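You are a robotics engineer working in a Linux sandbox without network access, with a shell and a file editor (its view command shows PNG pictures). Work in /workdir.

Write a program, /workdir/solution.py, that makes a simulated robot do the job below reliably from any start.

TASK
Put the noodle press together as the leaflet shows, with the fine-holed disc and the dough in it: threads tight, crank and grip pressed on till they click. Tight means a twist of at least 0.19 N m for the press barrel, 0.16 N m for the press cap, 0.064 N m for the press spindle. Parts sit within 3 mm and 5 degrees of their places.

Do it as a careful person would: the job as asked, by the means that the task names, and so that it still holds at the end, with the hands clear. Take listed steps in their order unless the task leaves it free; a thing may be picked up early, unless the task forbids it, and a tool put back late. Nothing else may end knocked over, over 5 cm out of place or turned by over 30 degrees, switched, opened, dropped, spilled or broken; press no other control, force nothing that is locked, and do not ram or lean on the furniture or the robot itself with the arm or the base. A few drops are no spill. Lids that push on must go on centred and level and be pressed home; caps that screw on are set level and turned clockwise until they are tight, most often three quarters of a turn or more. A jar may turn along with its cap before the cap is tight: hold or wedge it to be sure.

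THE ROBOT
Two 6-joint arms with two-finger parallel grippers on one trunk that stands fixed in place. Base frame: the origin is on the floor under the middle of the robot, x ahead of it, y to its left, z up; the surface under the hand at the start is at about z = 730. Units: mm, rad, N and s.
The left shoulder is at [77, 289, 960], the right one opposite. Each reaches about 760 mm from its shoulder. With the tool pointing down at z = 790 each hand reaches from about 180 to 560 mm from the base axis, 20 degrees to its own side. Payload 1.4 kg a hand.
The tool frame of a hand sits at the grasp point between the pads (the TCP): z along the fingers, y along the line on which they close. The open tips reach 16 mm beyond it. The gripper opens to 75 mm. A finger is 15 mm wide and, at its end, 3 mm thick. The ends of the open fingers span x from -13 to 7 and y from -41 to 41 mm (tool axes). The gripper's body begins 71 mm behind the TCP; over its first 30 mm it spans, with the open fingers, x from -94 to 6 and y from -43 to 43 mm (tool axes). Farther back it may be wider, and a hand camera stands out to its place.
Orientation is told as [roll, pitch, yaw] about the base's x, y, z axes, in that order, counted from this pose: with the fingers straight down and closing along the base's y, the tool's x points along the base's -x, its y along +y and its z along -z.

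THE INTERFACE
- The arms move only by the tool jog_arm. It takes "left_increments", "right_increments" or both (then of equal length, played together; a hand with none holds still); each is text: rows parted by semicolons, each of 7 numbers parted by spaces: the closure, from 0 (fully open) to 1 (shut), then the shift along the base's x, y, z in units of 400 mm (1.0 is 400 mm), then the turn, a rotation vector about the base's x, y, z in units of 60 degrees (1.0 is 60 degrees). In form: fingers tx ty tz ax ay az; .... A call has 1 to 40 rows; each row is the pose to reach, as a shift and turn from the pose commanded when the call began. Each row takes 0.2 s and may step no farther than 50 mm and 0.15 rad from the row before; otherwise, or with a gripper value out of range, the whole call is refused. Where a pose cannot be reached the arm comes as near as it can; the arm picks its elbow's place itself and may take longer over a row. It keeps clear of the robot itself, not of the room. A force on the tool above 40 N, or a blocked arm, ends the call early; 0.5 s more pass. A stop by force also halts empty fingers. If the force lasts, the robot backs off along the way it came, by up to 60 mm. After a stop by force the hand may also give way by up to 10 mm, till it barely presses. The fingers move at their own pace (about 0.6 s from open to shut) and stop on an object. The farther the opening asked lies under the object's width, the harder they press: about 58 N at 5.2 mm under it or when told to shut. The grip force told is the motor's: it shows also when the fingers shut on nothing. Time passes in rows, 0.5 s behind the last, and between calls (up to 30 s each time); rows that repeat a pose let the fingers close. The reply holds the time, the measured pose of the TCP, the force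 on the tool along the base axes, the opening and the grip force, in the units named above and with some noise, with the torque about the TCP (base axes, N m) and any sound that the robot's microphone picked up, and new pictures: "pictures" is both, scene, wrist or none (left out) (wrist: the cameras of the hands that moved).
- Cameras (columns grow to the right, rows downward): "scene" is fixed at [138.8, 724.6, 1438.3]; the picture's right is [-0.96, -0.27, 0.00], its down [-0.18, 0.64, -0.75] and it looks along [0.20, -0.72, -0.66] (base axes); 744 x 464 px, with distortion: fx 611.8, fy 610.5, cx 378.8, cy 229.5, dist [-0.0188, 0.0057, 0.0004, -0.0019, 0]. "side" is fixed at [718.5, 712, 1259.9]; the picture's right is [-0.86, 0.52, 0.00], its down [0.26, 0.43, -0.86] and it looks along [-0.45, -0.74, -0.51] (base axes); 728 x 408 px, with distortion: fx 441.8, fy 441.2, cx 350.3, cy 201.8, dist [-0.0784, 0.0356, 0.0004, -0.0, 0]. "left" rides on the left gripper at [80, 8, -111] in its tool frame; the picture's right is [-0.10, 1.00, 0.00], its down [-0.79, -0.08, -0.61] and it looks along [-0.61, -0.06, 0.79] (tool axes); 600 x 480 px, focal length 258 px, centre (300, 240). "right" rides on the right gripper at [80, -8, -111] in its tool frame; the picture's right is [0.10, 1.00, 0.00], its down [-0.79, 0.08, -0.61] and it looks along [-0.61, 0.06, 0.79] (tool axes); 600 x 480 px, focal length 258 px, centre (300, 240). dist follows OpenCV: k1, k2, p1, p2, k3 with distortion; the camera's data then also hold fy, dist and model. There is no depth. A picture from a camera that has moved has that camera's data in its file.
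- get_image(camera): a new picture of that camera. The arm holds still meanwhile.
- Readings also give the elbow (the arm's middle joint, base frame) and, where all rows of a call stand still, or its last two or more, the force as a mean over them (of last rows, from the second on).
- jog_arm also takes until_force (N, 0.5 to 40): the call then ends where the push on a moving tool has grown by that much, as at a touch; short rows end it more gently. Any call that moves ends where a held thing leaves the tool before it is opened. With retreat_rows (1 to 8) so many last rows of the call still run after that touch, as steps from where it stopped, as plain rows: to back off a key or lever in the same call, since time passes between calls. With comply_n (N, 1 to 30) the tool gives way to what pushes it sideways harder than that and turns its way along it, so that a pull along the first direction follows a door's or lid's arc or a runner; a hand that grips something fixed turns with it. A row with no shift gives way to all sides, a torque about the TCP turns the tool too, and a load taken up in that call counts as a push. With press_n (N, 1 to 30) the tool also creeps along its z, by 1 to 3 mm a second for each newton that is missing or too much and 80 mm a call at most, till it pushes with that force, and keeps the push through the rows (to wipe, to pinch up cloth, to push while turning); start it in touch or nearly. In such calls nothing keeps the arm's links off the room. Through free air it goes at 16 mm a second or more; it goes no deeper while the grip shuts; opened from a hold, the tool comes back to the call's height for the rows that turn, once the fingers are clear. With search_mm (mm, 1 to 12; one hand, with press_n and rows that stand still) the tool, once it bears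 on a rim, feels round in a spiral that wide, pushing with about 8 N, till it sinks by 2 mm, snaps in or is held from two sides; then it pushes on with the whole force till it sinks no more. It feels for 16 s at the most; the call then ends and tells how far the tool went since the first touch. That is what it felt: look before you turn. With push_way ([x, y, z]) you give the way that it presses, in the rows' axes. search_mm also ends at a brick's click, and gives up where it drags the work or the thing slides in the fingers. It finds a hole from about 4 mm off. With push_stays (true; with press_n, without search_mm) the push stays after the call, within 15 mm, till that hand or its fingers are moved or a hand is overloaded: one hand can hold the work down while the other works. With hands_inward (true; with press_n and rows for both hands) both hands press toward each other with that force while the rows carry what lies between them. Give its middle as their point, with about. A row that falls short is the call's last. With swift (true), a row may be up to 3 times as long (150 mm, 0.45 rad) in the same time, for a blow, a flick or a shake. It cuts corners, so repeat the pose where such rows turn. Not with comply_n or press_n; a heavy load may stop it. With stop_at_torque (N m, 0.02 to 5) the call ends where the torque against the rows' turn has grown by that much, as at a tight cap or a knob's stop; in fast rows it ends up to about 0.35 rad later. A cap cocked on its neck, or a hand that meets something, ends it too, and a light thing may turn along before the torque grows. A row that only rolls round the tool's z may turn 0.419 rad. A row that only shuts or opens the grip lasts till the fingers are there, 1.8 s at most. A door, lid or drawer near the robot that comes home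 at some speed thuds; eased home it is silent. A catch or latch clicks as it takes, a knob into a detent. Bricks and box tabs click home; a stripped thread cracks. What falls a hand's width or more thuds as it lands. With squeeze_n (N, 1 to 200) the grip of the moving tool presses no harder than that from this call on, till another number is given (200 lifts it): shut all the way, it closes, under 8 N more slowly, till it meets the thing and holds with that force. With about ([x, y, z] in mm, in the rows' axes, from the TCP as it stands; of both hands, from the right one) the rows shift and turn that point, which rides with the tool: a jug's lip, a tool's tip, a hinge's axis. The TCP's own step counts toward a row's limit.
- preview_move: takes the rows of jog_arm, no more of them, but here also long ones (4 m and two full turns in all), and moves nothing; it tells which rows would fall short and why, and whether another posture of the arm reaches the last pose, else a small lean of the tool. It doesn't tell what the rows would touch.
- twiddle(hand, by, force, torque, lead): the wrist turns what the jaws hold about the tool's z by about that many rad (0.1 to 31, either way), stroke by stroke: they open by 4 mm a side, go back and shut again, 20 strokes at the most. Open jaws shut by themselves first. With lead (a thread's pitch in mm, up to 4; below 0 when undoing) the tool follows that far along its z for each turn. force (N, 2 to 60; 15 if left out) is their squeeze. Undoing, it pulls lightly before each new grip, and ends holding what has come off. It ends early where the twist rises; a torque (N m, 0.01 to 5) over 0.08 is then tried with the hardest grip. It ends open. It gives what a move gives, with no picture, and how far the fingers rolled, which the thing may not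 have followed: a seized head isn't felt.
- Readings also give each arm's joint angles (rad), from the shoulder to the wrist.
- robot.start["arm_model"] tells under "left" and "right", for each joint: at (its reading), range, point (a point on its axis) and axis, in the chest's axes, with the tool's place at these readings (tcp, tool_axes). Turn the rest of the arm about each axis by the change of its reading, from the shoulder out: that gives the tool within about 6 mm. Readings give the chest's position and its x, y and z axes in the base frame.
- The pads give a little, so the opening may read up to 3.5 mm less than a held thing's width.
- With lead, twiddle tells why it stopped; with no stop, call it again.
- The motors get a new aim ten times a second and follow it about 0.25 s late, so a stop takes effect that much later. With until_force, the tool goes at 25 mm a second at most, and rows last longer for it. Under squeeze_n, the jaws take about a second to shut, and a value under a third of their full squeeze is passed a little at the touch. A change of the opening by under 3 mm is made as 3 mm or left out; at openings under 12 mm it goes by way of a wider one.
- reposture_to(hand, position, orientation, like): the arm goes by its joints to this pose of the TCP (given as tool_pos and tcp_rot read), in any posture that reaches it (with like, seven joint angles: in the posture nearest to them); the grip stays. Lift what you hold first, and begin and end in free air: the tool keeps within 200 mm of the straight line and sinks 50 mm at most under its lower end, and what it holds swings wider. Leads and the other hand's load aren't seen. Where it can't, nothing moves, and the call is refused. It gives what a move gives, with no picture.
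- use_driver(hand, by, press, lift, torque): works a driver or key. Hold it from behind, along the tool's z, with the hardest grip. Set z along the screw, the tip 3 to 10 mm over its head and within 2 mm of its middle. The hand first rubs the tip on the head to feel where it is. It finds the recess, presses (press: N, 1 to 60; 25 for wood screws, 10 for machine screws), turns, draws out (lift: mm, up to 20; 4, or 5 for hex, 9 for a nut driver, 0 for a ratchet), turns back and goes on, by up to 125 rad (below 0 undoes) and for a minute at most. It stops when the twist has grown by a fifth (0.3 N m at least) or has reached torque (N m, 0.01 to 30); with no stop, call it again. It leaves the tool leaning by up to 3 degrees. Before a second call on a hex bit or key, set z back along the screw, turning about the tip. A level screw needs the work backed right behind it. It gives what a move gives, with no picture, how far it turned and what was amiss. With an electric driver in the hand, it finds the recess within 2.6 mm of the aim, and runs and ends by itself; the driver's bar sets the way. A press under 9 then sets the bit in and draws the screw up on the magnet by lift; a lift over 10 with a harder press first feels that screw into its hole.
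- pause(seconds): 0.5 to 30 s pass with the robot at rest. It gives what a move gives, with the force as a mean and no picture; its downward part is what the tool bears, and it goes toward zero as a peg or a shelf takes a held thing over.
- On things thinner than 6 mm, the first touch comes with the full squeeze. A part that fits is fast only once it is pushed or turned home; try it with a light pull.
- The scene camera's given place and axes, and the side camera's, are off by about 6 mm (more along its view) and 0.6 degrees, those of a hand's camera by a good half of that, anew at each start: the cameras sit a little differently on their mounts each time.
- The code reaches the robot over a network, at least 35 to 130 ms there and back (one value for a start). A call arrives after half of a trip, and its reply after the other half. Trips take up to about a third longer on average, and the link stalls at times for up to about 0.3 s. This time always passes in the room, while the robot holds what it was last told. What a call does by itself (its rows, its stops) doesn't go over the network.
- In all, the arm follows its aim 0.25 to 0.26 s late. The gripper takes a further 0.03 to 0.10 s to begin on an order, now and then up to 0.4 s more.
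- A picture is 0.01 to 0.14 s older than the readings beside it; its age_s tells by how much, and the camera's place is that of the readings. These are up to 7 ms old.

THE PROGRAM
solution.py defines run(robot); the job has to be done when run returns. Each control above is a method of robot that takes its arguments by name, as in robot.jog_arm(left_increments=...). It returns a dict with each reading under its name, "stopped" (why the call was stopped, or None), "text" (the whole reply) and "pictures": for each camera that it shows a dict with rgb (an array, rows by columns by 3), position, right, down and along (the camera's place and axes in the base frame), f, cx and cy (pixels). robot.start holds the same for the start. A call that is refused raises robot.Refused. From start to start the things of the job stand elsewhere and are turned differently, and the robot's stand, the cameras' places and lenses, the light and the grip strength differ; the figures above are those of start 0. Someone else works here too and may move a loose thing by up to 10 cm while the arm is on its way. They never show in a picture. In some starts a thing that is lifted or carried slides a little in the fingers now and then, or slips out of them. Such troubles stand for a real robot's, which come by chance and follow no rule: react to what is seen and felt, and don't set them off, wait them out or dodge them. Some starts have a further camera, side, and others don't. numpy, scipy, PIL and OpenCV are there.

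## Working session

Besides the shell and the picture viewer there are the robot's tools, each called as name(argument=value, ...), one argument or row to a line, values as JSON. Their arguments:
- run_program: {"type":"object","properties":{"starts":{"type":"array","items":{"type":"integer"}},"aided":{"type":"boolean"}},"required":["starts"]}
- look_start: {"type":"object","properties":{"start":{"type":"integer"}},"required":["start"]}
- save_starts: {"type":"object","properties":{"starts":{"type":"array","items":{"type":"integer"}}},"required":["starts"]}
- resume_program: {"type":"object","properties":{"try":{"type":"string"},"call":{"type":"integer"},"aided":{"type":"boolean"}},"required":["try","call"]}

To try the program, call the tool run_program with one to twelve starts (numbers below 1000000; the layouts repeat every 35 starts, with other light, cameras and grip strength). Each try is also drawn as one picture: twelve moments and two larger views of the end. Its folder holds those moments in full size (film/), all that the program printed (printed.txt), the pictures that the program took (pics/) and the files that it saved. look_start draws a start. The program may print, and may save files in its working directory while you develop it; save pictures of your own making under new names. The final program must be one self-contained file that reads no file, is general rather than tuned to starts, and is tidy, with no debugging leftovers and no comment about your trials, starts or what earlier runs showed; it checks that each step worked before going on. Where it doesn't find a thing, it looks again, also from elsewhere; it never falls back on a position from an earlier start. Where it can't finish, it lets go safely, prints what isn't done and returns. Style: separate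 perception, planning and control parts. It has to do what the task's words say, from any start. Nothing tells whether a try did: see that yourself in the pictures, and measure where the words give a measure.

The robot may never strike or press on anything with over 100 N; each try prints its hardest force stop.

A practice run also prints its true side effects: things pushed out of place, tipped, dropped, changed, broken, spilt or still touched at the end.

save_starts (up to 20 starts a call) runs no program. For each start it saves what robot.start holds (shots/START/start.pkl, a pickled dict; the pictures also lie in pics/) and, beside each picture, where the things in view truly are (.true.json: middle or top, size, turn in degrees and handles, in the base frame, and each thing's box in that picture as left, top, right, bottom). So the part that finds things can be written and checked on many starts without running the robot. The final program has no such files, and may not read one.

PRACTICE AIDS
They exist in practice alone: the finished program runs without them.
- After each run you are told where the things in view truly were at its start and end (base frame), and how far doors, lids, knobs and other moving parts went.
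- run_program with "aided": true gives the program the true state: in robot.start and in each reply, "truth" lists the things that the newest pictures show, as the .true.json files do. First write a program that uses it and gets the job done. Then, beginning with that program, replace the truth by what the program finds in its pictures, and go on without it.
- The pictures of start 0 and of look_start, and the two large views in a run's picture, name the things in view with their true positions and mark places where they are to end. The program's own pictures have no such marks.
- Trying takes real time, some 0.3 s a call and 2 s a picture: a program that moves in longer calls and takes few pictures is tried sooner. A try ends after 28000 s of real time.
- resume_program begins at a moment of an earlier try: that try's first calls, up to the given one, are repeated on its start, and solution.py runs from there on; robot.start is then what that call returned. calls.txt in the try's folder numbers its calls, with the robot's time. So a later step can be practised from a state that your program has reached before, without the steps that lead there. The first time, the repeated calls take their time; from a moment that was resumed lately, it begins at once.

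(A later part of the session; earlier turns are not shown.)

```bash
cd /workdir; cat src/10_geometry.py src/15_shapes.py
```

```text
# =============================================================================
# Geometry
# =============================================================================

X, Y, Z = np.eye(3)
FINGERS_DOWN = np.diag([-1.0, 1.0, -1.0])


def unit(v):
    v = np.asarray(v, float)
    return v / (np.linalg.norm(v, axis=-1, keepdims=True) + 1e-12)


def wrap(angle, period=2 * np.pi):
    return (angle + period / 2) % period - period / 2


def turn(vector):
    """Rotation matrices for rotation vectors (any leading shape)."""
    v = np.asarray(vector, float)
    angle = np.linalg.norm(v, axis=-1)[..., None, None]
    k = np.zeros(v.shape[:-1] + (3, 3))
    k[..., 2, 1], k[..., 0, 2], k[..., 1, 0] = np.moveaxis(unit(v), -1, 0)
    k -= np.swapaxes(k, -1, -2).copy()
    return np.eye(3) + np.sin(angle) * k + (1 - np.cos(angle)) * (k @ k)


def turn_vector(rotation):
    return Rotation.from_matrix(rotation).as_rotvec()


def turn_onto(a, b):
    """The smallest rotation that takes direction a to direction b."""
    a, b = unit(a), unit(b)
    axis = np.cross(a, b)
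    if np.linalg.norm(axis) < 1e-9:
        axis = np.cross(a, X if abs(a[0]) < 0.9 else Y)
    return turn(unit(axis) * angle_between(a, b))


def angle_between(a, b):
    return float(np.arccos(np.clip(unit(a) @ unit(b), -1, 1)))


def heading(v):
    return np.arctan2(v[..., 1], v[..., 0])


def level(angle):
    """The horizontal direction with this heading."""
    return np.stack([np.cos(angle), np.sin(angle), np.zeros_like(angle)], -1)


def pose(position=(0, 0, 0), rotation=np.eye(3)):
    position = np.asarray(position, float)
    out = np.zeros(np.broadcast_shapes(position.shape[:-1], rotation.shape[:-2]) + (4, 4))
    out[..., :3, :3], out[..., :3, 3], out[..., 3, 3] = rotation, position, 1
    return out


def inverse(T):
    back = np.swapaxes(T[..., :3, :3], -1, -2)
    return pose(-np.einsum("...ij,...j->...i", back, T[..., :3, 3]), back)


def place(T, points):
    """Points (n, 3) given in the frame(s) T, in the outer frame."""
    return points @ np.swapaxes(T[..., :3, :3], -1, -2) + T[..., None, :3, 3]


def shifted(T, offset):
    return pose(T[..., :3, 3] + offset, T[..., :3, :3])


def at_height(T, height):
    return shifted(T, (height - T[2, 3]) * Z)


def turned(T, vector, about):
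    """The pose T turned about a point of the outer frame."""
    rotation = turn(vector)
    return pose(about - rotation @ np.asarray(about, float), rotation) @ T


def nudged(T, step):
    """The pose T after a shift and turn (6 numbers) in its own axes."""
    return T @ pose(step[..., :3], turn(step[..., 3:]))


def blend(A, B, shares):
    """Poses on the straight way from A to B."""
    shares = np.asarray(shares, float)[:, None]
    spin = turn(shares * turn_vector(B[:3, :3] @ A[:3, :3].T))
    return pose(A[:3, 3] + shares * (B[:3, 3] - A[:3, 3]), spin @ A[:3, :3])


def gap(A, B):
    """Distance and angle between two poses."""
    return (float(np.linalg.norm(A[:3, 3] - B[:3, 3])),
            float(np.linalg.norm(turn_vector(A[:3, :3] @ B[:3, :3].T))))


def unspun(T, like):
    """The pose T, spun about its own z to be as near as it can to another."""
    return pose(T[:3, 3], turn_onto(like[:3, 2], T[:3, 2]) @ like[:3, :3])


def hand_axes(yaw, pitch=0.0):
    """Tool axes with the fingers leaning by pitch toward the heading yaw, jaws level."""
    yaw, pitch = np.broadcast_arrays(np.asarray(yaw, float), np.asarray(pitch, float))
    return turn(yaw[..., None] * Z) @ turn(-pitch[..., None] * Y) @ FINGERS_DOWN


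class Chain:
    """Forward and inverse kinematics of one arm, from the robot's description of it."""

    MOVING = [0, 1, 3, 4, 5, 6]
    LINK_KG = np.array([0.0, 1.4, 1.0, 0.45, 0.35, 0.7])

    def __init__(self, start, side):
        model = start["arm_model"][side]
        chest = np.array(start["chest position"])
        self.zero = np.array(model["at"])[self.MOVING]
        self.low, self.high = np.array(model["range"])[self.MOVING].T
        self.points = np.array(model["point"])[self.MOVING] + chest
        self.axes = unit(np.array(model["axis"])[self.MOVING])
        tool_axes = Rotation.from_matrix(np.array(model["tool_axes"]).T).as_matrix()
        self.tool = pose(np.array(model["tcp"]) + chest, tool_axes)
        self.base = self.points[0]
        along = (self.points[4] - self.points[5]) @ self.axes[5]
        self.wrist = self.points[5] + along * self.axes[5]

    def links(self, q):
        """How each link has moved from the described posture: (..., 6, 4, 4)."""
        spin = turn((np.asarray(q) - self.zero)[..., None] * self.axes)
        out = pose(self.points - np.einsum("...ij,...j->...i", spin, self.points), spin)
        for j in range(1, 6):
            out[..., j, :, :] = out[..., j - 1, :, :] @ out[..., j, :, :]
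        return out

    def fk(self, q):
        return self.links(q)[..., 5, :, :] @ self.tool

    def joints(self, q):
        """A point on each joint's axis, the axes, and the tool's pose."""
        links = self.links(q)
        spin = links[..., :3, :3]
        return (np.einsum("...ij,...j->...i", spin, self.points) + links[..., :3, 3],
                np.einsum("...ij,...j->...i", spin, self.axes), links[..., 5, :, :] @ self.tool)

    def torques(self, q, force, point):
        """The joints' torques (N m) from a force that acts at a point."""
        points, axes, _ = self.joints(q)
        return 1e-3 * np.cross(axes, point - points) @ force

    def gravity(self, q):
        """The joints' torques (N m) from the arm's own weight."""
        points, axes, tool = self.joints(q)
        ends = np.concatenate([points[..., 1:, :], (points[..., 5, :] + 60 * tool[..., :3, 2])[..., None, :]], -2)
        weights = 9.81 * self.LINK_KG
        moment = np.cumsum((weights[:, None] * (points + ends) / 2)[..., ::-1, :], -2)[..., ::-1, :]
        carried = np.cumsum(weights[::-1])[::-1]
        return 1e-3 * np.sum(axes * np.cross(moment - carried[..., None] * points, -Z), -1)

    def ik(self, T):
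        """Joint angles for tool poses, elbow up; NaN where the arm is too short."""
        def about(axis, a, b):
            return np.arctan2(np.cross(a, b) @ axis, np.sum(a * b, -1) - (a @ axis) * (b @ axis))

        def rotated(axis, angle, v):
            return np.einsum("...ij,...j->...i", turn(angle[..., None] * axis), v)

        def in_range(j, angle):
            middle = (self.low[j] + self.high[j]) / 2 - self.zero[j]
            return middle + wrap(angle - middle)

        a, p = self.axes, self.points
        n = a[1]
        motion = T @ inverse(self.tool)
        wrist = place(motion, self.wrist[None])[..., 0, :]
        t1 = in_range(0, about(a[0], self.wrist - p[0], wrist - p[0]))
        wrist = p[0] + rotated(a[0], -t1, wrist - p[0])
        rest = turn(-t1[..., None] * a[0]) @ motion[..., :3, :3]
        roll_axis = rest @ a[5]
        peak = np.arctan2(n @ np.cross(a[4], a[5]), n @ a[5])
        t5 = peak - np.sign(peak) * np.arccos(np.clip(roll_axis @ n, -1, 1))
        pitch = about(n, rotated(a[4], t5, a[5]), roll_axis)
        roll = turn(-t5[..., None] * a[4]) @ turn(-pitch[..., None] * n) @ rest
        t6 = in_range(5, about(a[5], a[4], roll @ a[4]))
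        reach = wrist - rotated(n, pitch, self.wrist - p[3]) - p[1]
        upper, fore = p[2] - p[1], p[3] - p[2]
        bend = about(n, upper, fore)
        lu, lf = np.linalg.norm(upper), np.linalg.norm(fore)
        with np.errstate(invalid="ignore"):
            t3 = np.arccos((np.sum(reach ** 2, -1) - lu ** 2 - lf ** 2) / (2 * lu * lf)) - bend
        t2 = about(n, upper + rotated(n, t3, fore), reach)
        return self.zero + np.stack([t1, t2, t3, in_range(3, pitch - t2 - t3), t5, t6], -1)

    def room(self, q):
        """The least distance (rad) of any joint to its end; -1 where there is no posture."""
        return np.nan_to_num(np.minimum(q - self.low, self.high - q).min(-1), nan=-1.0)
# =============================================================================
# Shapes of the parts and of the hand
# =============================================================================

class Lathe:
    """A body of revolution about z, from its section: (radius, z) corners, anticlockwise."""

    GRID, RIM = 0.25, 12.0
    steel = False

    def __init__(self, section, at=np.eye(4)):
        self.section, self.at = np.array(section, float), at
        a, b = self.section, np.roll(self.section, -1, 0)
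        self.origin = np.array([0.0, a[:, 1].min() - self.RIM])
        self.span = a.max(0) + self.RIM - self.origin
        r, z = np.meshgrid(*[np.arange(0, s + self.GRID, self.GRID) for s in self.span], indexing="ij")
        cells = np.stack([np.maximum(r, 1e-3), z], -1) + self.origin
        nearest, inside = np.full(r.shape, np.inf), np.zeros(r.shape, bool)
        for p, q in zip(a, b):
            if p[0] == 0 and q[0] == 0:
                continue
            share = np.clip((cells - p) @ (q - p) / ((q - p) @ (q - p)), 0, 1)
            nearest = np.minimum(nearest, np.linalg.norm(cells - p - share[..., None] * (q - p), axis=-1))
            if p[1] != q[1]:
                crossing = p[0] + (cells[..., 1] - p[1]) * (q[0] - p[0]) / (q[1] - p[1])
                inside ^= ((p[1] > cells[..., 1]) != (q[1] > cells[..., 1])) & (cells[..., 0] < crossing)
        self.table = np.where(inside, -nearest, nearest).astype(np.float32)

    def distance(self, points):
        cell = np.stack([np.hypot(points[..., 0], points[..., 1]), points[..., 2]], -1) - self.origin
        near = np.clip(cell, 0, self.span)
        i, j = np.moveaxis(np.rint(near / self.GRID - 1e-3).astype(int), -1, 0)
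        return self.table[i, j] + np.linalg.norm(cell - near, axis=-1)

    def edges(self, eye, step):
        """Points and tangents on the creases and on the outline seen from eye."""
        points, tangents = [], []
        for before, corner, after in zip(np.roll(self.section, 1, 0), self.section, np.roll(self.section, -1, 0)):
            if corner[0] > 0:
                angles = np.linspace(0, 2 * np.pi, max(12, int(2 * np.pi * corner[0] / step)), endpoint=False)
                points.append(corner[0] * level(angles) + corner[1] * Z)
                tangents.append(level(angles + np.pi / 2))
            dr, dz = after - corner
            if dz <= 0:
                continue
            cosine = (corner[0] + dr / dz * (eye[2] - corner[1])) / (np.hypot(eye[0], eye[1]) + 1e-9)
            if abs(cosine) < 1:
                count = max(1, int(np.hypot(dr, dz) / step))
                shares = ((np.arange(count) + 0.5) / count)[:, None]
                for sign in (-1, 1):
                    out = level(heading(eye) + sign * np.arccos(cosine))
                    points.append((corner[0] + shares * dr) * out + (corner[1] + shares * dz) * Z)
                    tangents.append(np.tile(unit(dr * out + dz * Z), (count, 1)))
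        return np.vstack(points), np.vstack(tangents)

    def corners(self):
        """Rings of points round the corners of the section, and between those that lie far apart."""
        ring = level(np.linspace(0, 2 * np.pi, 12, endpoint=False))
        section = np.vstack([np.linspace(a, b, 1 + int(abs(b[1] - a[1]) / 25), endpoint=False)
                             for a, b in zip(self.section, np.roll(self.section, -1, 0))])
        return np.vstack([r * ring + z * Z for r, z in section if r > 0])


class Block:
    """A box between two corners."""

    steel = False

    def __init__(self, low, high, at=np.eye(4)):
        self.low, self.high, self.at = np.array(low, float), np.array(high, float), at

    def distance(self, points):
        over = np.maximum(self.low - points, points - self.high)
        return np.linalg.norm(np.maximum(over, 0), axis=-1) + np.minimum(over.max(-1), 0)

    def corners(self):
        return np.array([np.where(pick, self.high, self.low) for pick in np.ndindex(2, 2, 2)])

    def edges(self, eye, step):
        points, tangents = [], []
        for axis, way in enumerate(np.eye(3)):
            length = self.high[axis] - self.low[axis]
            count = max(2, int(length / step))
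            for corner in self.corners():
                if corner[axis] == self.low[axis]:
                    points.append(corner + np.outer((np.arange(count) + 0.5) / count * length, way))
                    tangents.append(np.tile(way, (count, 1)))
        return np.vstack(points), np.vstack(tangents)


class Shape:
    """A thing's form: the union of some solids, less some holes."""

    def __init__(self, *solids, holes=(), steel=False):
        self.solids, self.holes = solids, holes
        for solid in solids + tuple(holes):
            solid.steel |= steel
        self.corners = np.vstack([place(solid.at, solid.corners()) for solid in solids])
        self.middle = (self.corners.min(0) + self.corners.max(0)) / 2
        self.radius = np.linalg.norm(self.corners - self.middle, axis=1).max()

    def moved(self, motion):
        """This shape's solids after a motion."""
        solids = [copy(solid) for solid in self.solids]
        for solid in solids:
            solid.at = motion @ solid.at
        return Shape(*solids)

    def joined(self, other, where):
        """This shape together with another one, whose pose is given in this one's frame."""
        return Shape(*self.solids, *other.moved(where).solids, holes=self.holes)

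    def squashed(self, way, share):
        """This shape, pressed to a share of its width along a direction."""
        return self.moved(pose(rotation=np.eye(3) + (share - 1) * np.outer(way, way)))

    def distance(self, points):
        """Signed distance of points in the shape's own frame."""
        def to(solid):
            return solid.distance((points - solid.at[:3, 3]) @ np.linalg.inv(solid.at[:3, :3]).T)

        out = np.min([to(solid) for solid in self.solids], 0)
        for hole in self.holes:
            out = np.maximum(out, -to(hole))
        return out

    @cached_property
    def probes(self):
        """Points spread through the shape, and points in a shell round it."""
        stride = max(2.5, self.radius / 12)
        cells = np.stack(np.meshgrid(*[np.arange(a - 12, b + 12, stride) for a, b in zip(self.corners.min(0), self.corners.max(0))]), -1).reshape(-1, 3)
        cells += np.random.default_rng(0).uniform(0, stride, cells.shape)
        distance, planes = self.distance(cells), ConvexHull(self.corners).equations
        inner, shell = cells[distance < 0], cells[(distance > 3) & (distance < 9) & ((cells @ planes[:, :3].T + planes[:, 3]).max(1) > 3)]
        return inner[::len(inner) // 200 + 1], shell[::len(shell) // 200 + 1]

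    def blocks(self, starts, ways, lengths):
        """Which of the rays pass through the shape within their lengths."""
        hit = np.zeros(len(starts), bool)
        middle = np.sum((self.middle - starts) * ways, 1)
        along = np.maximum(0, middle - self.radius)
        last = np.minimum(lengths, middle + self.radius)
        live = np.flatnonzero(along < last)
        while len(live):
            room = self.distance(starts[live] + along[live, None] * ways[live])
            hit[live[room < -0.2]] = True
            along[live] += np.maximum(room, 0.8)
            live = live[(room >= -0.2) & (along[live] < last[live])]
        return hit

    def edges(self, eye, step):
        """Edges in sight from eye: points, their normals across the view, whether on the outline, and whether of steel.

        On the outline the normal points away from the shape.
        """
        points, tangents, steel = [], [], []
        for solid in self.solids + tuple(self.holes):
            p, t = solid.edges(place(np.linalg.inv(solid.at), eye[None])[0], step)
            points.append(place(solid.at, p))
            tangents.append(t @ solid.at[:3, :3].T)
            steel += [solid.steel] * len(p)
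        points, tangents = np.vstack(points), np.vstack(tangents)
        ways = unit(eye - points)
        seen = np.abs(self.distance(points)) < 0.4
        seen &= ~self.blocks(points + 0.5 * ways, ways, np.inf)
        points, ways = points[seen], ways[seen]
        normals = unit(np.cross(tangents[seen], ways))
        eyes = np.tile(eye, (len(points), 1))
        covered = [self.blocks(eyes, unit(points + sign * 0.7 * normals - eye), np.inf) for sign in (1, -1)]
        normals[covered[0] & ~covered[1]] *= -1
        return points, normals, covered[0] != covered[1], np.array(steel)[seen]


@dataclass
class Thing:
    shape: Shape
    pose: np.ndarray
    support = None
    tilted = False

    @property
    def middle(self):
        return place(self.pose, self.shape.middle[None])[0]


BOARD_TOP, TABLE_TOP = 742.0, 730.0
BOARD_HALF = np.array([180.0, 430.0])
ALONG_X = pose(rotation=turn(np.pi / 2 * Y))
PIN = np.array([53.0, 0.0, 0.0])

# Each part's frame has its origin in the middle of its underside and z up, as the leaflet draws it.
SHAPES = {
    "ring": Shape(Lathe([(19, 0), (29.3, 0), (30.5, 1.3), (30.5, 19), (26.8, 19), (25.3, 16.5), (25.3, 5.5), (19, 5.5)]),
                  Block([29, -5.5, 5], [46, 5.5, 14]),
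                  Lathe([(0, 46), (7.5, 46), (9.5, 60), (9.5, 121), (7, 131), (0, 131)], pose([0, 0, 9.5]) @ ALONG_X)),
    "disc": Shape(Lathe([(0, 0), (24.5, 0), (24.5, 2.3), (0, 2.3)])),
    "barrel": Shape(Lathe([(22, 0), (25, 0), (25, 110), (23.7, 110), (22, 107)])),
    "dough": Shape(Lathe([(0, 0), (18.3, 0), (20.5, 2.5), (20.5, 79.5), (18.3, 82), (0, 82)])),
    "piston": Shape(Lathe([(0, 0), (20, 0), (21.3, 1.5), (21.3, 11.5), (8, 11.5), (8, 24), (0, 24)])),
    "cap": Shape(Lathe([(25.5, 0), (28.6, 0), (28.6, 12), (27, 15), (11.8, 15), (11.8, 30), (7.2, 30), (5.6, 27), (5.6, 11), (25.5, 11)])),
    "spindle": Shape(Lathe([(0, 0), (5, 0), (5, 97), (10.6, 97), (10.6, 109), (0, 109)]),
                     Block([-4.5, -4.5, 109], [4.5, 4.5, 117]), Block([-3.4, -3.4, 118.6], [3.4, 3.4, 119]), steel=True),
    "post": Shape(Lathe([(0, 0), (12.5, 0), (12.5, 10), (0, 10)])),
    "bar": Shape(Block([-13, -3.5, 0], [55, 3.5, 8])),
    "block": Shape(Block([-16, -16, 0], [16, 16, 35])),
    "crank": Shape(Block([-9.5, -9.5, 0], [9.5, 9.5, 10.5]), Block([9, -5.8, 0], [59.5, 5.8, 6]),
                   Lathe([(0, 6), (4, 6), (4, 25), (2.7, 28), (0, 28)], pose(PIN)),
                   holes=[Block([-4.9, -4.9, -0.01], [4.9, 4.9, 10.51])], steel=True),
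    "grip": Shape(Lathe([(4.5, 0), (8, 0), (10.3, 3), (10.3, 21.5), (11.2, 29), (6.8, 35), (0, 35), (0, 23), (4.5, 23)])),
}
SHAPES["press"] = SHAPES["ring"].joined(SHAPES["barrel"], pose(7.3 * Z))


def over_board(local, spread=0.0):
    """Whether points in the board's frame lie within its borders, which are taken wider by spread."""
    return np.all(np.abs(local[..., :2]) < BOARD_HALF + np.asarray(spread)[..., None], -1)


def floor_height(local, spread=0.0):
    """The height of the board or the table under points; both in the board's frame."""
    return np.where(over_board(local, spread), 0.0, TABLE_TOP - BOARD_TOP)
```

```bash
cd /workdir; cat src/20_sight.py src/25_fit.py
```

```text
# =============================================================================
# Perception: pictures and the calibration of the arms
# =============================================================================

SIDES = ("left", "right")
MIRROR = {"left": np.array([1.0, -1.0, 1.0]), "right": np.ones(3)}
FULL_OPENING = 75.0

# Edges of the open right hand's fingers as its camera sees them; the finger lies to their left.
FINGER_EDGES = np.array([[[8.1, 62.2, -59.5], [4.9, 41.2, 1.2]],
                         [[-12.6, 38.3, 12.4], [-49.1, 39.6, -33.6]],
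                         [[7.0, -47.3, -19.0], [5.3, -61.6, -48.9]],
                         [[6.4, -42.0, 5.2], [6.6, -44.8, -11.5]],
                         [[-40.9, -39.6, -22.1], [-8.3, -37.4, 11.3]]])
# Corners (x, thickness, z) of a finger's tip and of its root.
FINGER_PIECES = ([(7, 0, 16), (-10, 0, 16), (7, 4, 16), (-10, 4, 16), (7, 0, -20), (-40, 0, -20), (7, 12, -20), (-40, 8, -20)],
                 [(7, 0, -20), (-40, 0, -20), (7, 12, -20), (-40, 8, -20), (7, 26, -48), (7, 26, -74), (7, 0, -74),
                  (-62, 0, -42), (-94, 0, -74), (-94, 26, -74)])
PALM = Block([-94, -66, -100], [8, 66, -55])
PLATFORM = Block([-150, -440, 780], [158, 440, 858])


def other_side(side):
    return SIDES[1 - SIDES.index(side)]


def finger_pieces(opening):
    return [(np.array(piece) + opening / 2 * Y) * [1, sign, 1] for piece in FINGER_PIECES for sign in (-1, 1)]


def sample(image, pixels):
    """The image's values at pixel positions of any shape (..., 2)."""
    flat = pixels.reshape(-1, 2).astype(np.float32)
    rows = np.pad(flat, ((0, 1024 - len(flat) % 1024), (0, 0))).reshape(-1, 1024, 2)
    values = cv2.remap(image, rows, None, cv2.INTER_LINEAR, borderMode=cv2.BORDER_REPLICATE)
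    return values.reshape((-1,) + image.shape[2:])[:len(flat)].reshape(pixels.shape[:-1] + image.shape[2:])


def ramp(values, none, full):
    return np.clip((values - none) / (full - none), 0, 1)


def peak_offset(values, index):
    """Where between its neighbours the peak at index lies, along the last axis."""
    index = np.clip(index, 1, values.shape[-1] - 2)
    a, b, c = (np.take_along_axis(values, (index + k)[..., None], -1)[..., 0] for k in (-1, 0, 1))
    return index + np.clip(0.5 * (a - c) / (a - 2 * b + c - 1e-9), -1, 1)


class Shot:
    """A picture of a hand camera, with the state of its arm."""

    def __init__(self, side, picture, q, lean, opening):
        self.side, self.q, self.lean, self.opening = side, q, lean, opening
        self.rgb = picture["rgb"]
        self.focal, self.centre = picture["f"], np.array([picture["cx"], picture["cy"]])
        self.slack = np.zeros(6)
        self.tool = self.camera = self.board = self.frame = self.free = self.own_masks = None
        self.border = np.zeros((0, 4))

    def project(self, points, camera=None):
        camera = self.camera if camera is None else camera
        local = (points - camera[:3, 3]) @ camera[:3, :3]
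        return self.centre + self.focal * local[..., :2] / np.maximum(local[..., 2:], 1.0)

    def correct(self, motion):
        self.tool, self.camera = motion @ self.tool, motion @ self.camera

    def local_rays(self, pixels):
        return unit(np.concatenate([(pixels - self.centre) / self.focal, np.ones(pixels.shape[:-1] + (1,))], -1))

    def on_plane(self, pixels, height):
        """Where the rays of these pixels meet a level plane."""
        rays = self.local_rays(pixels) @ self.camera[:3, :3].T
        return self.camera[:3, 3] + rays * (height - self.camera[2, 3]) / np.minimum(rays[..., 2:], -1e-3)

    def sees(self, pixels):
        """Whether these pixels lie in the picture and clear of the hand."""
        return sample(self.free, pixels) > 0

    def before_fingers(self, points):
        """Whether these points lie in the picture between the jaws or in front of them."""
        x, y, _ = place(inverse(self.tool), points).T
        return ((np.abs(y) < self.opening / 2 + 1.5) | (x > 9)) & (sample(self.frame, self.project(points)) > 0)

    def past_board(self, points):
        """Whether the board leaves these points in sight; it can hide those that lie low beside it."""
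        eye, points = np.split(place(inverse(self.board), np.vstack([self.camera[:3, 3], points])), [1])
        crossings = eye + (points - eye) * eye[0, 2] / np.maximum(eye[0, 2] - points[:, 2:], 1e-3)
        return (points[:, 2] > -2) | over_board(points, -15.0) | ~over_board(crossings, 4.0)

    def _uncovered(self, pieces, camera):
        """The pixels that lie well outside these convex pieces."""
        covered = np.zeros(self.rgb.shape[:2], np.uint8)
        for piece in pieces:
            cv2.fillConvexPoly(covered, cv2.convexHull(np.rint(self.project(piece, camera)).astype(np.int32)), 1)
        return 1 - cv2.dilate(covered, np.ones((7, 7), np.uint8))

    def mask_hand(self, mount):
        """Marks the pixels that the palm and the picture's margin leave (frame), and the fingers too (free)."""
        self.frame = np.zeros(self.rgb.shape[:2], np.uint8)
        self.frame[4:int(self.project(PALM.corners(), mount)[:, 1].mean()) - 3, 4:-4] = 1
        self.frame &= self._uncovered([PALM.corners()], mount)
        self.free = self.frame & self._uncovered(finger_pieces(self.opening), mount)

    def mask_other_hand(self, tool, opening):
        """Takes out the pixels that the other hand covers, but for a finger behind what it holds."""
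        camera = inverse(tool) @ self.camera
        pieces = [piece for piece in finger_pieces(opening) if np.sign(piece[:, 1].sum()) * unit(camera[:3, 3])[1] > -0.5]
        self.own_masks = self.own_masks or (self.frame, self.free)
        self.frame, self.free = self._uncovered(pieces + [PALM.corners()], camera) & self.own_masks

    def mask_platform(self):
        if self.camera[0, 3] < PLATFORM.high[0]:
            pixels = np.dstack(np.indices(self.free.shape)[::-1])
            uncovered = self.on_plane(pixels, PLATFORM.high[2])[..., 0] > PLATFORM.high[0]
            self.frame &= uncovered
            self.free &= uncovered

    @cached_property
    def colours(self):
        """The picture's colours, measured by the board's."""
        image = cv2.GaussianBlur(self.rgb.astype(np.float32), (0, 0), 0.7) + 6
        warmth = np.log(image[..., 0] / image[..., 2])
        lit = (self.free > 0) & (image[..., 1] > 0.6 * np.median(image[self.free > 0][:, 1]))
        coolest = np.percentile(warmth[lit], 8)
        return image / np.median(image[lit & (warmth < coolest + 0.08)], 0)

    def tones(self):
        """Warmth, yellowness and brightness."""
        red, green, blue = np.moveaxis(np.log(self.colours), -1, 0)
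        return red - blue, green - 0.6 * red - 0.4 * blue, green

    def materials(self):
        """How much each pixel looks like brass or dough, like dark wood, like the table and like the board."""
        warmth, yellowness, _ = self.tones()
        yellow = ramp(warmth, 0.3, 0.55) * ramp(yellowness, -0.025, 0.015)
        red = ramp(yellowness, -0.10, -0.15)
        board = ramp(warmth, 0.2, 0.08) * ramp(yellowness, -0.04, -0.02) * (self.rgb.min(2) < 245)
        return np.dstack([yellow, red, ramp(warmth, 0.45, 0.65) * (1 - yellow) * (1 - red), board]).astype(np.float32)

    def starkness(self):
        """How much each pixel is lighter or darker than its surroundings."""
        brightness = np.clip(128 + 80 * self.tones()[2], 0, 255).astype(np.uint8)
        return ramp(np.abs(brightness - cv2.medianBlur(brightness, 41).astype(np.float32)) / 80, 0.12, 0.25).astype(np.float32)

    def slopes(self):
        """The slopes of warmth and of light, each along the columns and the rows."""
        image = cv2.GaussianBlur(self.colours, (0, 0), 1.1)
        light = image.mean(2)
        return np.dstack([cv2.Sobel(channel, cv2.CV_32F, *way) / (8 * light + 2)
                          for channel in (image[..., 0] - image[..., 2], light) for way in ((1, 0), (0, 1))])

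    def find_border(self):
        """Finds points where the blue board borders on the wooden table, with outward normals."""
        warmth, yellowness, brightness = self.tones()
        blue = cv2.morphologyEx(((warmth < 0.3) & (brightness > -1.0)).astype(np.uint8), cv2.MORPH_OPEN, np.ones((3, 3)))
        outlines = [c[::4, 0] for c in cv2.findContours(blue, cv2.RETR_LIST, cv2.CHAIN_APPROX_NONE)[0] if len(c) > 60]
        if not outlines:
            return
        pixels = np.vstack(outlines).astype(float)
        soft = cv2.GaussianBlur(blue.astype(np.float32), (0, 0), 2.5)
        normals = -unit(np.stack([sample(cv2.Sobel(soft, cv2.CV_32F, *d), pixels) for d in ((1, 0), (0, 1))], -1))
        steps = np.arange(-4, 5.1, 0.5)
        across = pixels[:, None] + steps[:, None] * normals[:, None]
        colours = sample(self.colours, across)
        profile = colours[..., 2] - colours[..., 0]
        inner, outer = profile[:, :3].mean(1), profile[:, -3:].mean(1)
        share = np.clip((profile - outer[:, None]) / np.maximum(inner - outer, 1e-3)[:, None], 0, 1)
        edge = pixels + (steps[0] - 0.25 + 0.5 * share.sum(1))[:, None] * normals
        good = (self.sees(across).all(1) & (sample(warmth, pixels - 7 * normals) < 0.17)
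                & (sample(warmth, across[:, -1]) > 0.55) & (sample(yellowness, across[:, -1]) < 0.05))
        self.border = np.c_[edge, normals][good]


class Calibration:
    """Where the hands truly are, given what the motors read, and where the board lies.

    An arm's error is a joint offset, a sag under gravity and a play against the way of its last motion
    (6 numbers each), and its camera's seat on the hand (6 more). All are fitted, with the board's place,
    to the board's borders and the fingers' edges in the hand cameras' pictures.
    """

    EXPECTED = np.r_[np.zeros(6), np.array([0, 1, 1, 4, 4, 0, -2.8, -1, -0.3, -1.4, -1.7, -0.7]) * 1e-3, np.zeros(6)]
    SPREAD = np.r_[np.full(6, 0.03), np.array([0.1, 1.5, 3, 6, 8, 0.1] + [1.0] * 6) * 1e-3, [3.0] * 3, [0.005] * 3]
    SLACK = 0.002

    def __init__(self, start):
        self.chains = {side: Chain(start, side) for side in SIDES}
        self.errors = {side: self.EXPECTED.copy() for side in SIDES}
        self.seats, self.finger_pixels = {}, {}
        for side in SIDES:
            view = start["pictures"][side]
            axes = Rotation.from_matrix(np.array([view["right"], view["down"], view["along"]]).T).as_matrix()
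            self.seats[side] = inverse(read_pose(start, side)) @ pose(view["position"], axes)
        self.board = np.zeros(3)
        self.shots = []

    @property
    def board_pose(self):
        return pose([self.board[0], self.board[1], BOARD_TOP], turn(self.board[2] * Z))

    def mount(self, side, errors=None):
        seat = (self.errors[side] if errors is None else errors)[18:]
        return pose(self.seats[side][:3, 3] + seat[:3], turn(seat[3:]) @ self.seats[side][:3, :3])

    def _terms(self, side, q, lean):
        gravity = self.chains[side].gravity(q)
        return np.stack(np.broadcast_arrays(np.ones(6), gravity, lean), -2)

    def bend(self, side, q, lean=0.0):
        """True joint angles less the motors' readings q."""
        return np.sum(self._terms(side, q, lean) * self.errors[side][:18].reshape(3, 6), -2)

    def shift_ranges(self):
        """Tells the joints' ranges in true angles from now on."""
        for side, chain in self.chains.items():
            chain.low, chain.high = chain.low + self.errors[side][:6], chain.high + self.errors[side][:6]

    def locate(self, shot):
        true = shot.q + self.bend(shot.side, shot.q, shot.lean) + shot.slack
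        shot.tool = self.chains[shot.side].fk(true)
        shot.camera, shot.board = shot.tool @ self.mount(shot.side), self.board_pose

    def add(self, shot):
        shot.find_border()
        self.shots.append(shot)

    def measure_fingers(self, side):
        """Finds the open fingers' edges in the mean of the side's pictures."""
        shots = [s for s in self.shots if s.side == side and s.opening > FULL_OPENING - 1]
        grey = cv2.GaussianBlur(np.mean([s.rgb.mean(2) for s in shots], 0).astype(np.float32), (0, 0), 0.6)
        errors = self.errors[side]
        for reach in (14, 8, 4, 3):
            points, normals = self._finger_lines(side, errors, shots[0])
            steps = np.arange(-reach, reach + 0.1, 0.5)
            profile = sample(grey, points[..., None, :] + steps[:, None] * normals[..., None, :])
            slope = np.gradient(profile, axis=-1)
            offsets = steps[0] + 0.5 * peak_offset(slope, slope.argmax(-1))
            self.finger_pixels[side] = (points + offsets[..., None] * normals, shots[0])

            def misfit(seat):
                return np.r_[self._finger_misfit(side, np.r_[errors[:18], seat]), seat / self.SPREAD[18:]]

            errors[18:] = least_squares(misfit, errors[18:], loss="soft_l1", x_scale=self.SPREAD[18:]).x
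        for shot in shots:
            shot.mask_hand(self.mount(side))

    def _finger_lines(self, side, errors, shot):
        ends = shot.project(FINGER_EDGES * MIRROR[side], self.mount(side, errors))
        way = ends[:, 1:] - ends[:, :1]
        normals = unit(way[..., ::-1] * [-1, 1]) * MIRROR[side][1]
        return ends[:, :1] + np.linspace(0, 1, 12)[:, None] * way, normals

    def _finger_misfit(self, side, errors):
        pixels, shot = self.finger_pixels[side]
        points, normals = self._finger_lines(side, errors, shot)
        return np.sum((pixels - points) * normals, -1).ravel() / 1.5

    def guess_board(self):
        """A first place for the board: the rectangle that holds most of the borders seen."""
        points, normals = [], []
        for shot in self.shots:
            here = shot.on_plane(shot.border[:, :2], BOARD_TOP)
            along = shot.on_plane(shot.border[:, :2] + shot.border[:, :1:-1] * [-1, 1], BOARD_TOP) - here
            near = np.linalg.norm(here - shot.camera[:3, 3], axis=1) < 650
            points.append(here[near, :2])
            normals.append(unit(np.cross(Z, along))[near, :2])
        points, normals = np.vstack(points), np.vstack(normals)
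        yaw = np.angle(np.sum(np.exp(4j * heading(normals)))) / 4
        axes = turn(yaw * Z)[:2, :2]
        points, normals = points @ axes, normals @ axes
        middle = []
        for k in range(2):
            on = np.abs(normals[:, k]) > 0.95
            votes = points[on, k] - np.sign(normals[on, k]) * BOARD_HALF[k]
            support = np.exp(-0.5 * ((votes[:, None] - votes) / 25) ** 2).sum(1)
            middle.append(votes[support.argmax()])
        self.board = np.r_[axes @ middle, yaw]

    def _border_misfit(self, shot, camera, board, which=None):
        """Distances (pixels) of the shot's border points from the board's four borders, or from one each."""
        local = inverse(pose([board[0], board[1], BOARD_TOP], turn(board[2] * Z))) @ camera
        outward = np.array([X, -X, Y, -Y])
        on_border = outward * np.repeat(BOARD_HALF, 2)[:, None]
        beyond = np.sum((local[:3, 3] - on_border) * outward, 1) > 0
        on_border[beyond, 2] = TABLE_TOP - BOARD_TOP
        planes = unit(np.cross(np.cross(Z, outward), local[:3, 3] - on_border)) @ local[:3, :3]
        misfit = shot.focal * shot.local_rays(shot.border[:, :2]) @ planes.T
        if which is None:
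            return np.where(shot.border[:, 2:] @ unit(planes[:, :2]).T > 0.9, np.abs(misfit), np.inf)
        return misfit[np.arange(len(misfit)), which]

    def _shot_equations(self, shot, gate):
        """Normal equations of one shot in (its joint angles, its camera's seat, the board)."""
        apart = self._border_misfit(shot, shot.camera, self.board)
        which = apart.argmin(1)
        used = apart.min(1) < gate
        true = shot.q + self.bend(shot.side, shot.q, shot.lean) + shot.slack
        misfit = self._border_misfit(shot, shot.camera, self.board, which)[used]
        tiny, errors = 1e-5, self.errors[shot.side]
        cameras = list(self.chains[shot.side].fk(true + tiny * np.eye(6)) @ self.mount(shot.side))
        cameras += [shot.tool @ self.mount(shot.side, errors + step) for step in tiny * np.eye(24)[18:]]
        moved = [self._border_misfit(shot, camera, self.board, which) for camera in cameras]
        moved += [self._border_misfit(shot, shot.camera, self.board + step, which) for step in tiny * np.eye(3)]
        slopes = (np.array(moved).T[used] - misfit[:, None]) / tiny
        weights = 1 / (1 + (4 * misfit / gate) ** 2) / max(1.0, gate / 4) ** 2
        return slopes.T @ (slopes * weights[:, None]), slopes.T @ (weights * misfit), misfit

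    def solve(self, gates):
        """Refits everything, counting border points within each gate (pixels) in turn.

        Returns, for each side, how many points agree in the end.
        """
        spread = np.r_[self.SPREAD, self.SPREAD, 300, 300, 0.3]
        for gate in gates:
            state = np.r_[[self.errors[side] - self.EXPECTED for side in SIDES]].ravel()
            normal, pull = np.diag(spread ** -2.0), np.r_[state, 0, 0, 0] / spread ** 2
            follow, agreeing = [], dict.fromkeys(SIDES, 0)
            for shot in self.shots:
                if len(shot.border) < 8:
                    continue
                H, g, misfit = self._shot_equations(shot, gate)
                agreeing[shot.side] += int(np.sum(np.abs(misfit) < 1))
                first = 24 * SIDES.index(shot.side)
                spreads = np.zeros((15, 51))
                spreads[:6, first:first + 18] = np.hstack([np.diag(t) for t in self._terms(shot.side, shot.q, shot.lean)])
                spreads[6:12, first + 18:first + 24], spreads[12:, 48:] = np.eye(6), np.eye(3)
                own = np.linalg.inv(H[:6, :6] + np.eye(6) / self.SLACK ** 2)
                own_pull, coupling = g[:6] + shot.slack / self.SLACK ** 2, H[:6] @ spreads
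                normal += spreads.T @ H @ spreads - coupling.T @ own @ coupling
                pull += spreads.T @ g - coupling.T @ own @ own_pull
                follow.append((shot, own, own_pull, coupling))
            for side in self.finger_pixels:
                first, errors = 24 * SIDES.index(side), self.errors[side]
                misfit = self._finger_misfit(side, errors)
                slopes = np.array([self._finger_misfit(side, errors + step) - misfit for step in 1e-5 * np.eye(24)]).T / 1e-5
                weights = 1 / (1 + (2 * misfit) ** 2)
                normal[first:first + 24, first:first + 24] += slopes.T @ (slopes * weights[:, None])
                pull[first:first + 24] += slopes.T @ (weights * misfit)
            step = -np.linalg.solve(normal, pull)
            self.errors["left"] += step[:24]
            self.errors["right"] += step[24:48]
            self.board += step[48:]
            self.covariance = np.linalg.inv(normal)
            for shot, own, own_pull, coupling in follow:
                shot.slack = shot.slack - own @ (own_pull + coupling @ step)
            for shot in self.shots:
                self.locate(shot)
        return agreeing


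def read_pose(reply, side):
    """The tool's pose as the motors tell it."""
    return pose(reply[side + "_tool_pos"], Rotation.from_euler("xyz", reply[side + "_tcp_rot"]).as_matrix() @ FINGERS_DOWN)
# =============================================================================
# Perception: fitting shapes to the edges in pictures
# =============================================================================

@dataclass
class Belief:
    """Where a shape is thought to be; spread is the doubt in shift and turn along the axes of pivot."""

    shape: Shape
    pose: np.ndarray
    spread: np.ndarray
    pivot: np.ndarray = None
    match: float = 0.0
    seen: float = 0.0
    doubt: np.ndarray = None
    step: np.ndarray = field(default_factory=lambda: np.zeros(6))

    def __post_init__(self):
        self.spread = np.array(self.spread, float)
        self.pivot = self.pose if self.pivot is None else self.pivot
        self.offset = inverse(self.pivot) @ self.pose

    def advance(self, step):
        self.step = self.step + step
        self.pose = nudged(self.pivot, self.step) @ self.offset


def edge_contrast(hue, shade, outline, steel):
    """How much the slopes of warmth and light look like an edge; at the outline of brass or wood the colour should cool outward."""
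    return np.where(outline, np.hypot(np.where((hue < 0) | steel, hue, 0.3 * hue), 0.5 * shade), np.hypot(0.5 * hue, shade))


class EdgeTrace:
    """A shape's edges in one shot, and the picture's edges that lie near them."""

    CHOICES = 4

    def __init__(self, belief, shot, camera, screens):
        eye = place(inverse(belief.pose), camera[None, :3, 3])[0]
        pitch = np.clip(3.0 * np.linalg.norm(eye - belief.shape.middle) / shot.focal, 1.0, 4.0)
        points, normals, outline, steel = belief.shape.edges(eye, pitch)
        points, normals = place(belief.pose, points), normals @ belief.pose[:3, :3].T
        pixels = shot.project(points, camera)
        across = unit(shot.project(points + 0.1 * normals, camera) - pixels)
        fore = shot.before_fingers(points)
        keep = (fore | shot.sees(pixels)) & ((points - camera[:3, 3]) @ camera[:3, 2] > 20) & shot.past_board(points)
        for shape, where in screens:
            local = place(inverse(where), np.vstack([camera[:3, 3], points[keep]]))
            ways = local[1:] - local[0]
            keep[keep] = ~shape.blocks(np.tile(local[0], (len(ways), 1)), unit(ways), np.linalg.norm(ways, axis=1) - 1)
        self.share = keep.mean() if len(keep) else 0.0
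        self.points, self.pixels, self.across, self.outline, self.steel = (a[keep] for a in (points, pixels, across, outline, steel))
        self.on_finger = ~shot.sees(self.pixels)

    def find_edges(self, shot, reach):
        steps = np.arange(-reach - 1, reach + 1.1, 0.5)
        line = self.pixels[:, None] + steps[:, None] * self.across[:, None]
        along = self.across[:, None, ::-1] * [-1, 1]
        colours = np.mean([sample(shot.colours, line + k * along) for k in (-1.3, 0, 1.3)], 0)
        light = colours.mean(-1)
        scale = ndimage.uniform_filter1d(light, 7, axis=1) + 0.25
        contrast = edge_contrast(np.gradient(colours[..., 0] - colours[..., 2], 0.5, axis=1) / scale,
                                 np.gradient(light, 0.5, axis=1) / scale, self.outline[:, None], self.steel[:, None])
        peaks = np.zeros_like(contrast)
        inner = contrast[:, 1:-1]
        peaks[:, 1:-1] = inner * (inner >= contrast[:, :-2]) * (inner > contrast[:, 2:])
        peaks *= np.where(self.on_finger[:, None], np.gradient(light, axis=1) < 0, shot.sees(line))
        best = np.argsort(-peaks, 1)[:, :self.CHOICES]
        strength = np.take_along_axis(peaks, best, 1) ** 2
        self.strength = strength / (strength + np.where(self.outline, 0.08, 0.05)[:, None] ** 2)
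        self.offsets = steps[0] + 0.5 * np.stack([peak_offset(contrast, index) for index in best.T], 1)

    def slopes(self, shot, camera, pivot):
        """How far each point moves across its edge (pixels) for a shift and turn of the shape about pivot."""
        local = (self.points - camera[:3, 3]) @ camera[:3, :3]
        pull = np.c_[self.across, -np.sum(self.across * local[:, :2], 1) / local[:, 2]] * (shot.focal / local[:, 2:])
        pull = pull @ camera[:3, :3].T
        return np.c_[pull @ pivot[:3, :3], np.cross(self.points - pivot[:3, 3], pull) @ pivot[:3, :3]]

    def agreement(self, moved, blur):
        """For each point: how surely an edge lies near it, and how far off (pixels)."""
        apart = self.offsets - moved[:, None]
        likely = self.strength * np.exp(-0.5 * (apart / blur) ** 2)
        total = likely.sum(1)
        return total / (total + 0.15), np.sum(likely * apart, 1) / (total + 1e-9)


def scan_shape(belief, shots, steps, screens=()):
    """Moves a belief by the one of these steps (n, 6) that lays its outline best on the pictures' edges."""
    motions = nudged(belief.pivot, steps) @ inverse(belief.pivot)
    scores = -np.sum((steps / (belief.spread + 1e-7)) ** 2, 1) / 8
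    for shot in shots:
        trace = EdgeTrace(belief, shot, shot.camera, screens)
        use = np.flatnonzero((trace.outline | trace.steel) & ~trace.on_finger)
        use = use[::len(use) // 150 + 1]
        outline, steel = trace.outline[use], trace.steel[use]
        pixels = shot.project(place(motions, trace.points[use]))
        slopes = sample(shot.slopes(), pixels).reshape(pixels.shape[:2] + (2, 2))
        contrast = edge_contrast(*np.einsum("npkd,pd->knp", slopes, trace.across[use]), outline, steel) ** 2
        inner, outer = sample(shot.materials(), np.array([pixels + side * 3 * trace.across[use] for side in (-1, 1)]))
        bordering = outline * np.sum((inner - outer) * np.where(steel[:, None], -0.5, [0.5, 0.5, 0, -0.5]), -1)
        scores += np.where(shot.sees(pixels), contrast / (contrast + 0.06 ** 2) + bordering, 0.6).sum(1)
    belief.advance(steps[scores.argmax()])


def level_steps(reach, stride, spins=(0.0,)):
    """Steps on a level grid, each with every spin."""
    line = np.arange(-(reach // stride), reach // stride + 1) * stride
    return np.array([(x, y, 0, 0, 0, spin) for x in line for y in line if np.hypot(x, y) <= reach for spin in spins])


def fit_shapes(beliefs, shots, reaches=(7, 3, 2), screens=(), shakes=None):
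    """Moves the beliefs till their edges lie on those in the shots.

    shakes gives each shot's doubt (mm) about its camera's place; screens are (shape, pose) that hide
    things. Each belief gets its match (share of its edges found), seen (share of them in view) and doubt.
    """
    shakes = np.zeros(len(shots)) if shakes is None else np.broadcast_to(shakes, len(shots))
    spread = np.concatenate([b.spread for b in beliefs] + [np.repeat([1.0, 0.004], 3) * s for s in shakes]) + 1e-7
    state = np.zeros(len(spread))
    first_shot = 6 * len(beliefs)
    for reach in reaches:
        traces = []
        for k, shot in enumerate(shots):
            camera = nudged(shot.camera, state[first_shot + 6 * k:][:6])
            for i, belief in enumerate(beliefs):
                others = list(screens) + [(b.shape, b.pose) for b in beliefs if b is not belief]
                trace = EdgeTrace(belief, shot, camera, others)
                if len(trace.points):
                    trace.find_edges(shot, reach)
                    slopes = np.c_[trace.slopes(shot, camera, nudged(belief.pivot, belief.step)), -trace.slopes(shot, camera, camera)]
                    traces.append((belief, trace, slopes, np.r_[6 * i:6 * i + 6, first_shot + 6 * k + np.arange(6)]))
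        step = np.zeros(len(spread))
        for blur in np.geomspace(reach / 2, max(0.5, reach / 7), 8):
            normal, pull = np.diag(spread ** -2.0), -(state + step) / spread ** 2
            for _, trace, slopes, index in traces:
                sure, apart = trace.agreement(slopes @ step[index], blur)
                weights = sure * np.where(trace.outline, 1.0, 0.5) / (1.5 ** 2 + blur ** 2)
                normal[np.ix_(index, index)] += slopes.T @ (slopes * weights[:, None])
                pull[index] += slopes.T @ (weights * apart)
            step += np.linalg.solve(normal * spread * spread[:, None], pull * spread) * spread
        state += step
        for i, belief in enumerate(beliefs):
            belief.advance(step[6 * i:6 * i + 6])
    covariance = np.linalg.inv(normal * spread * spread[:, None]) * spread * spread[:, None]
    for i, belief in enumerate(beliefs):
        mine = [(trace, trace.agreement(slopes @ step[index], 0.7)[0]) for b, trace, slopes, index in traces if b is belief]
        weights = np.concatenate([np.where(trace.outline, 1.0, 0.3) for trace, _ in mine] + [[1e-6]])
        belief.match = float(weights @ np.concatenate([sure for _, sure in mine] + [[0]]) / weights.sum() / 0.87)
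        belief.seen = max([trace.share for trace, _ in mine], default=0.0)
        belief.doubt = np.sqrt(np.diag(covariance)[6 * i:6 * i + 6])
    return [nudged(shot.camera, state[first_shot + 6 * k:][:6]) for k, shot in enumerate(shots)]
```

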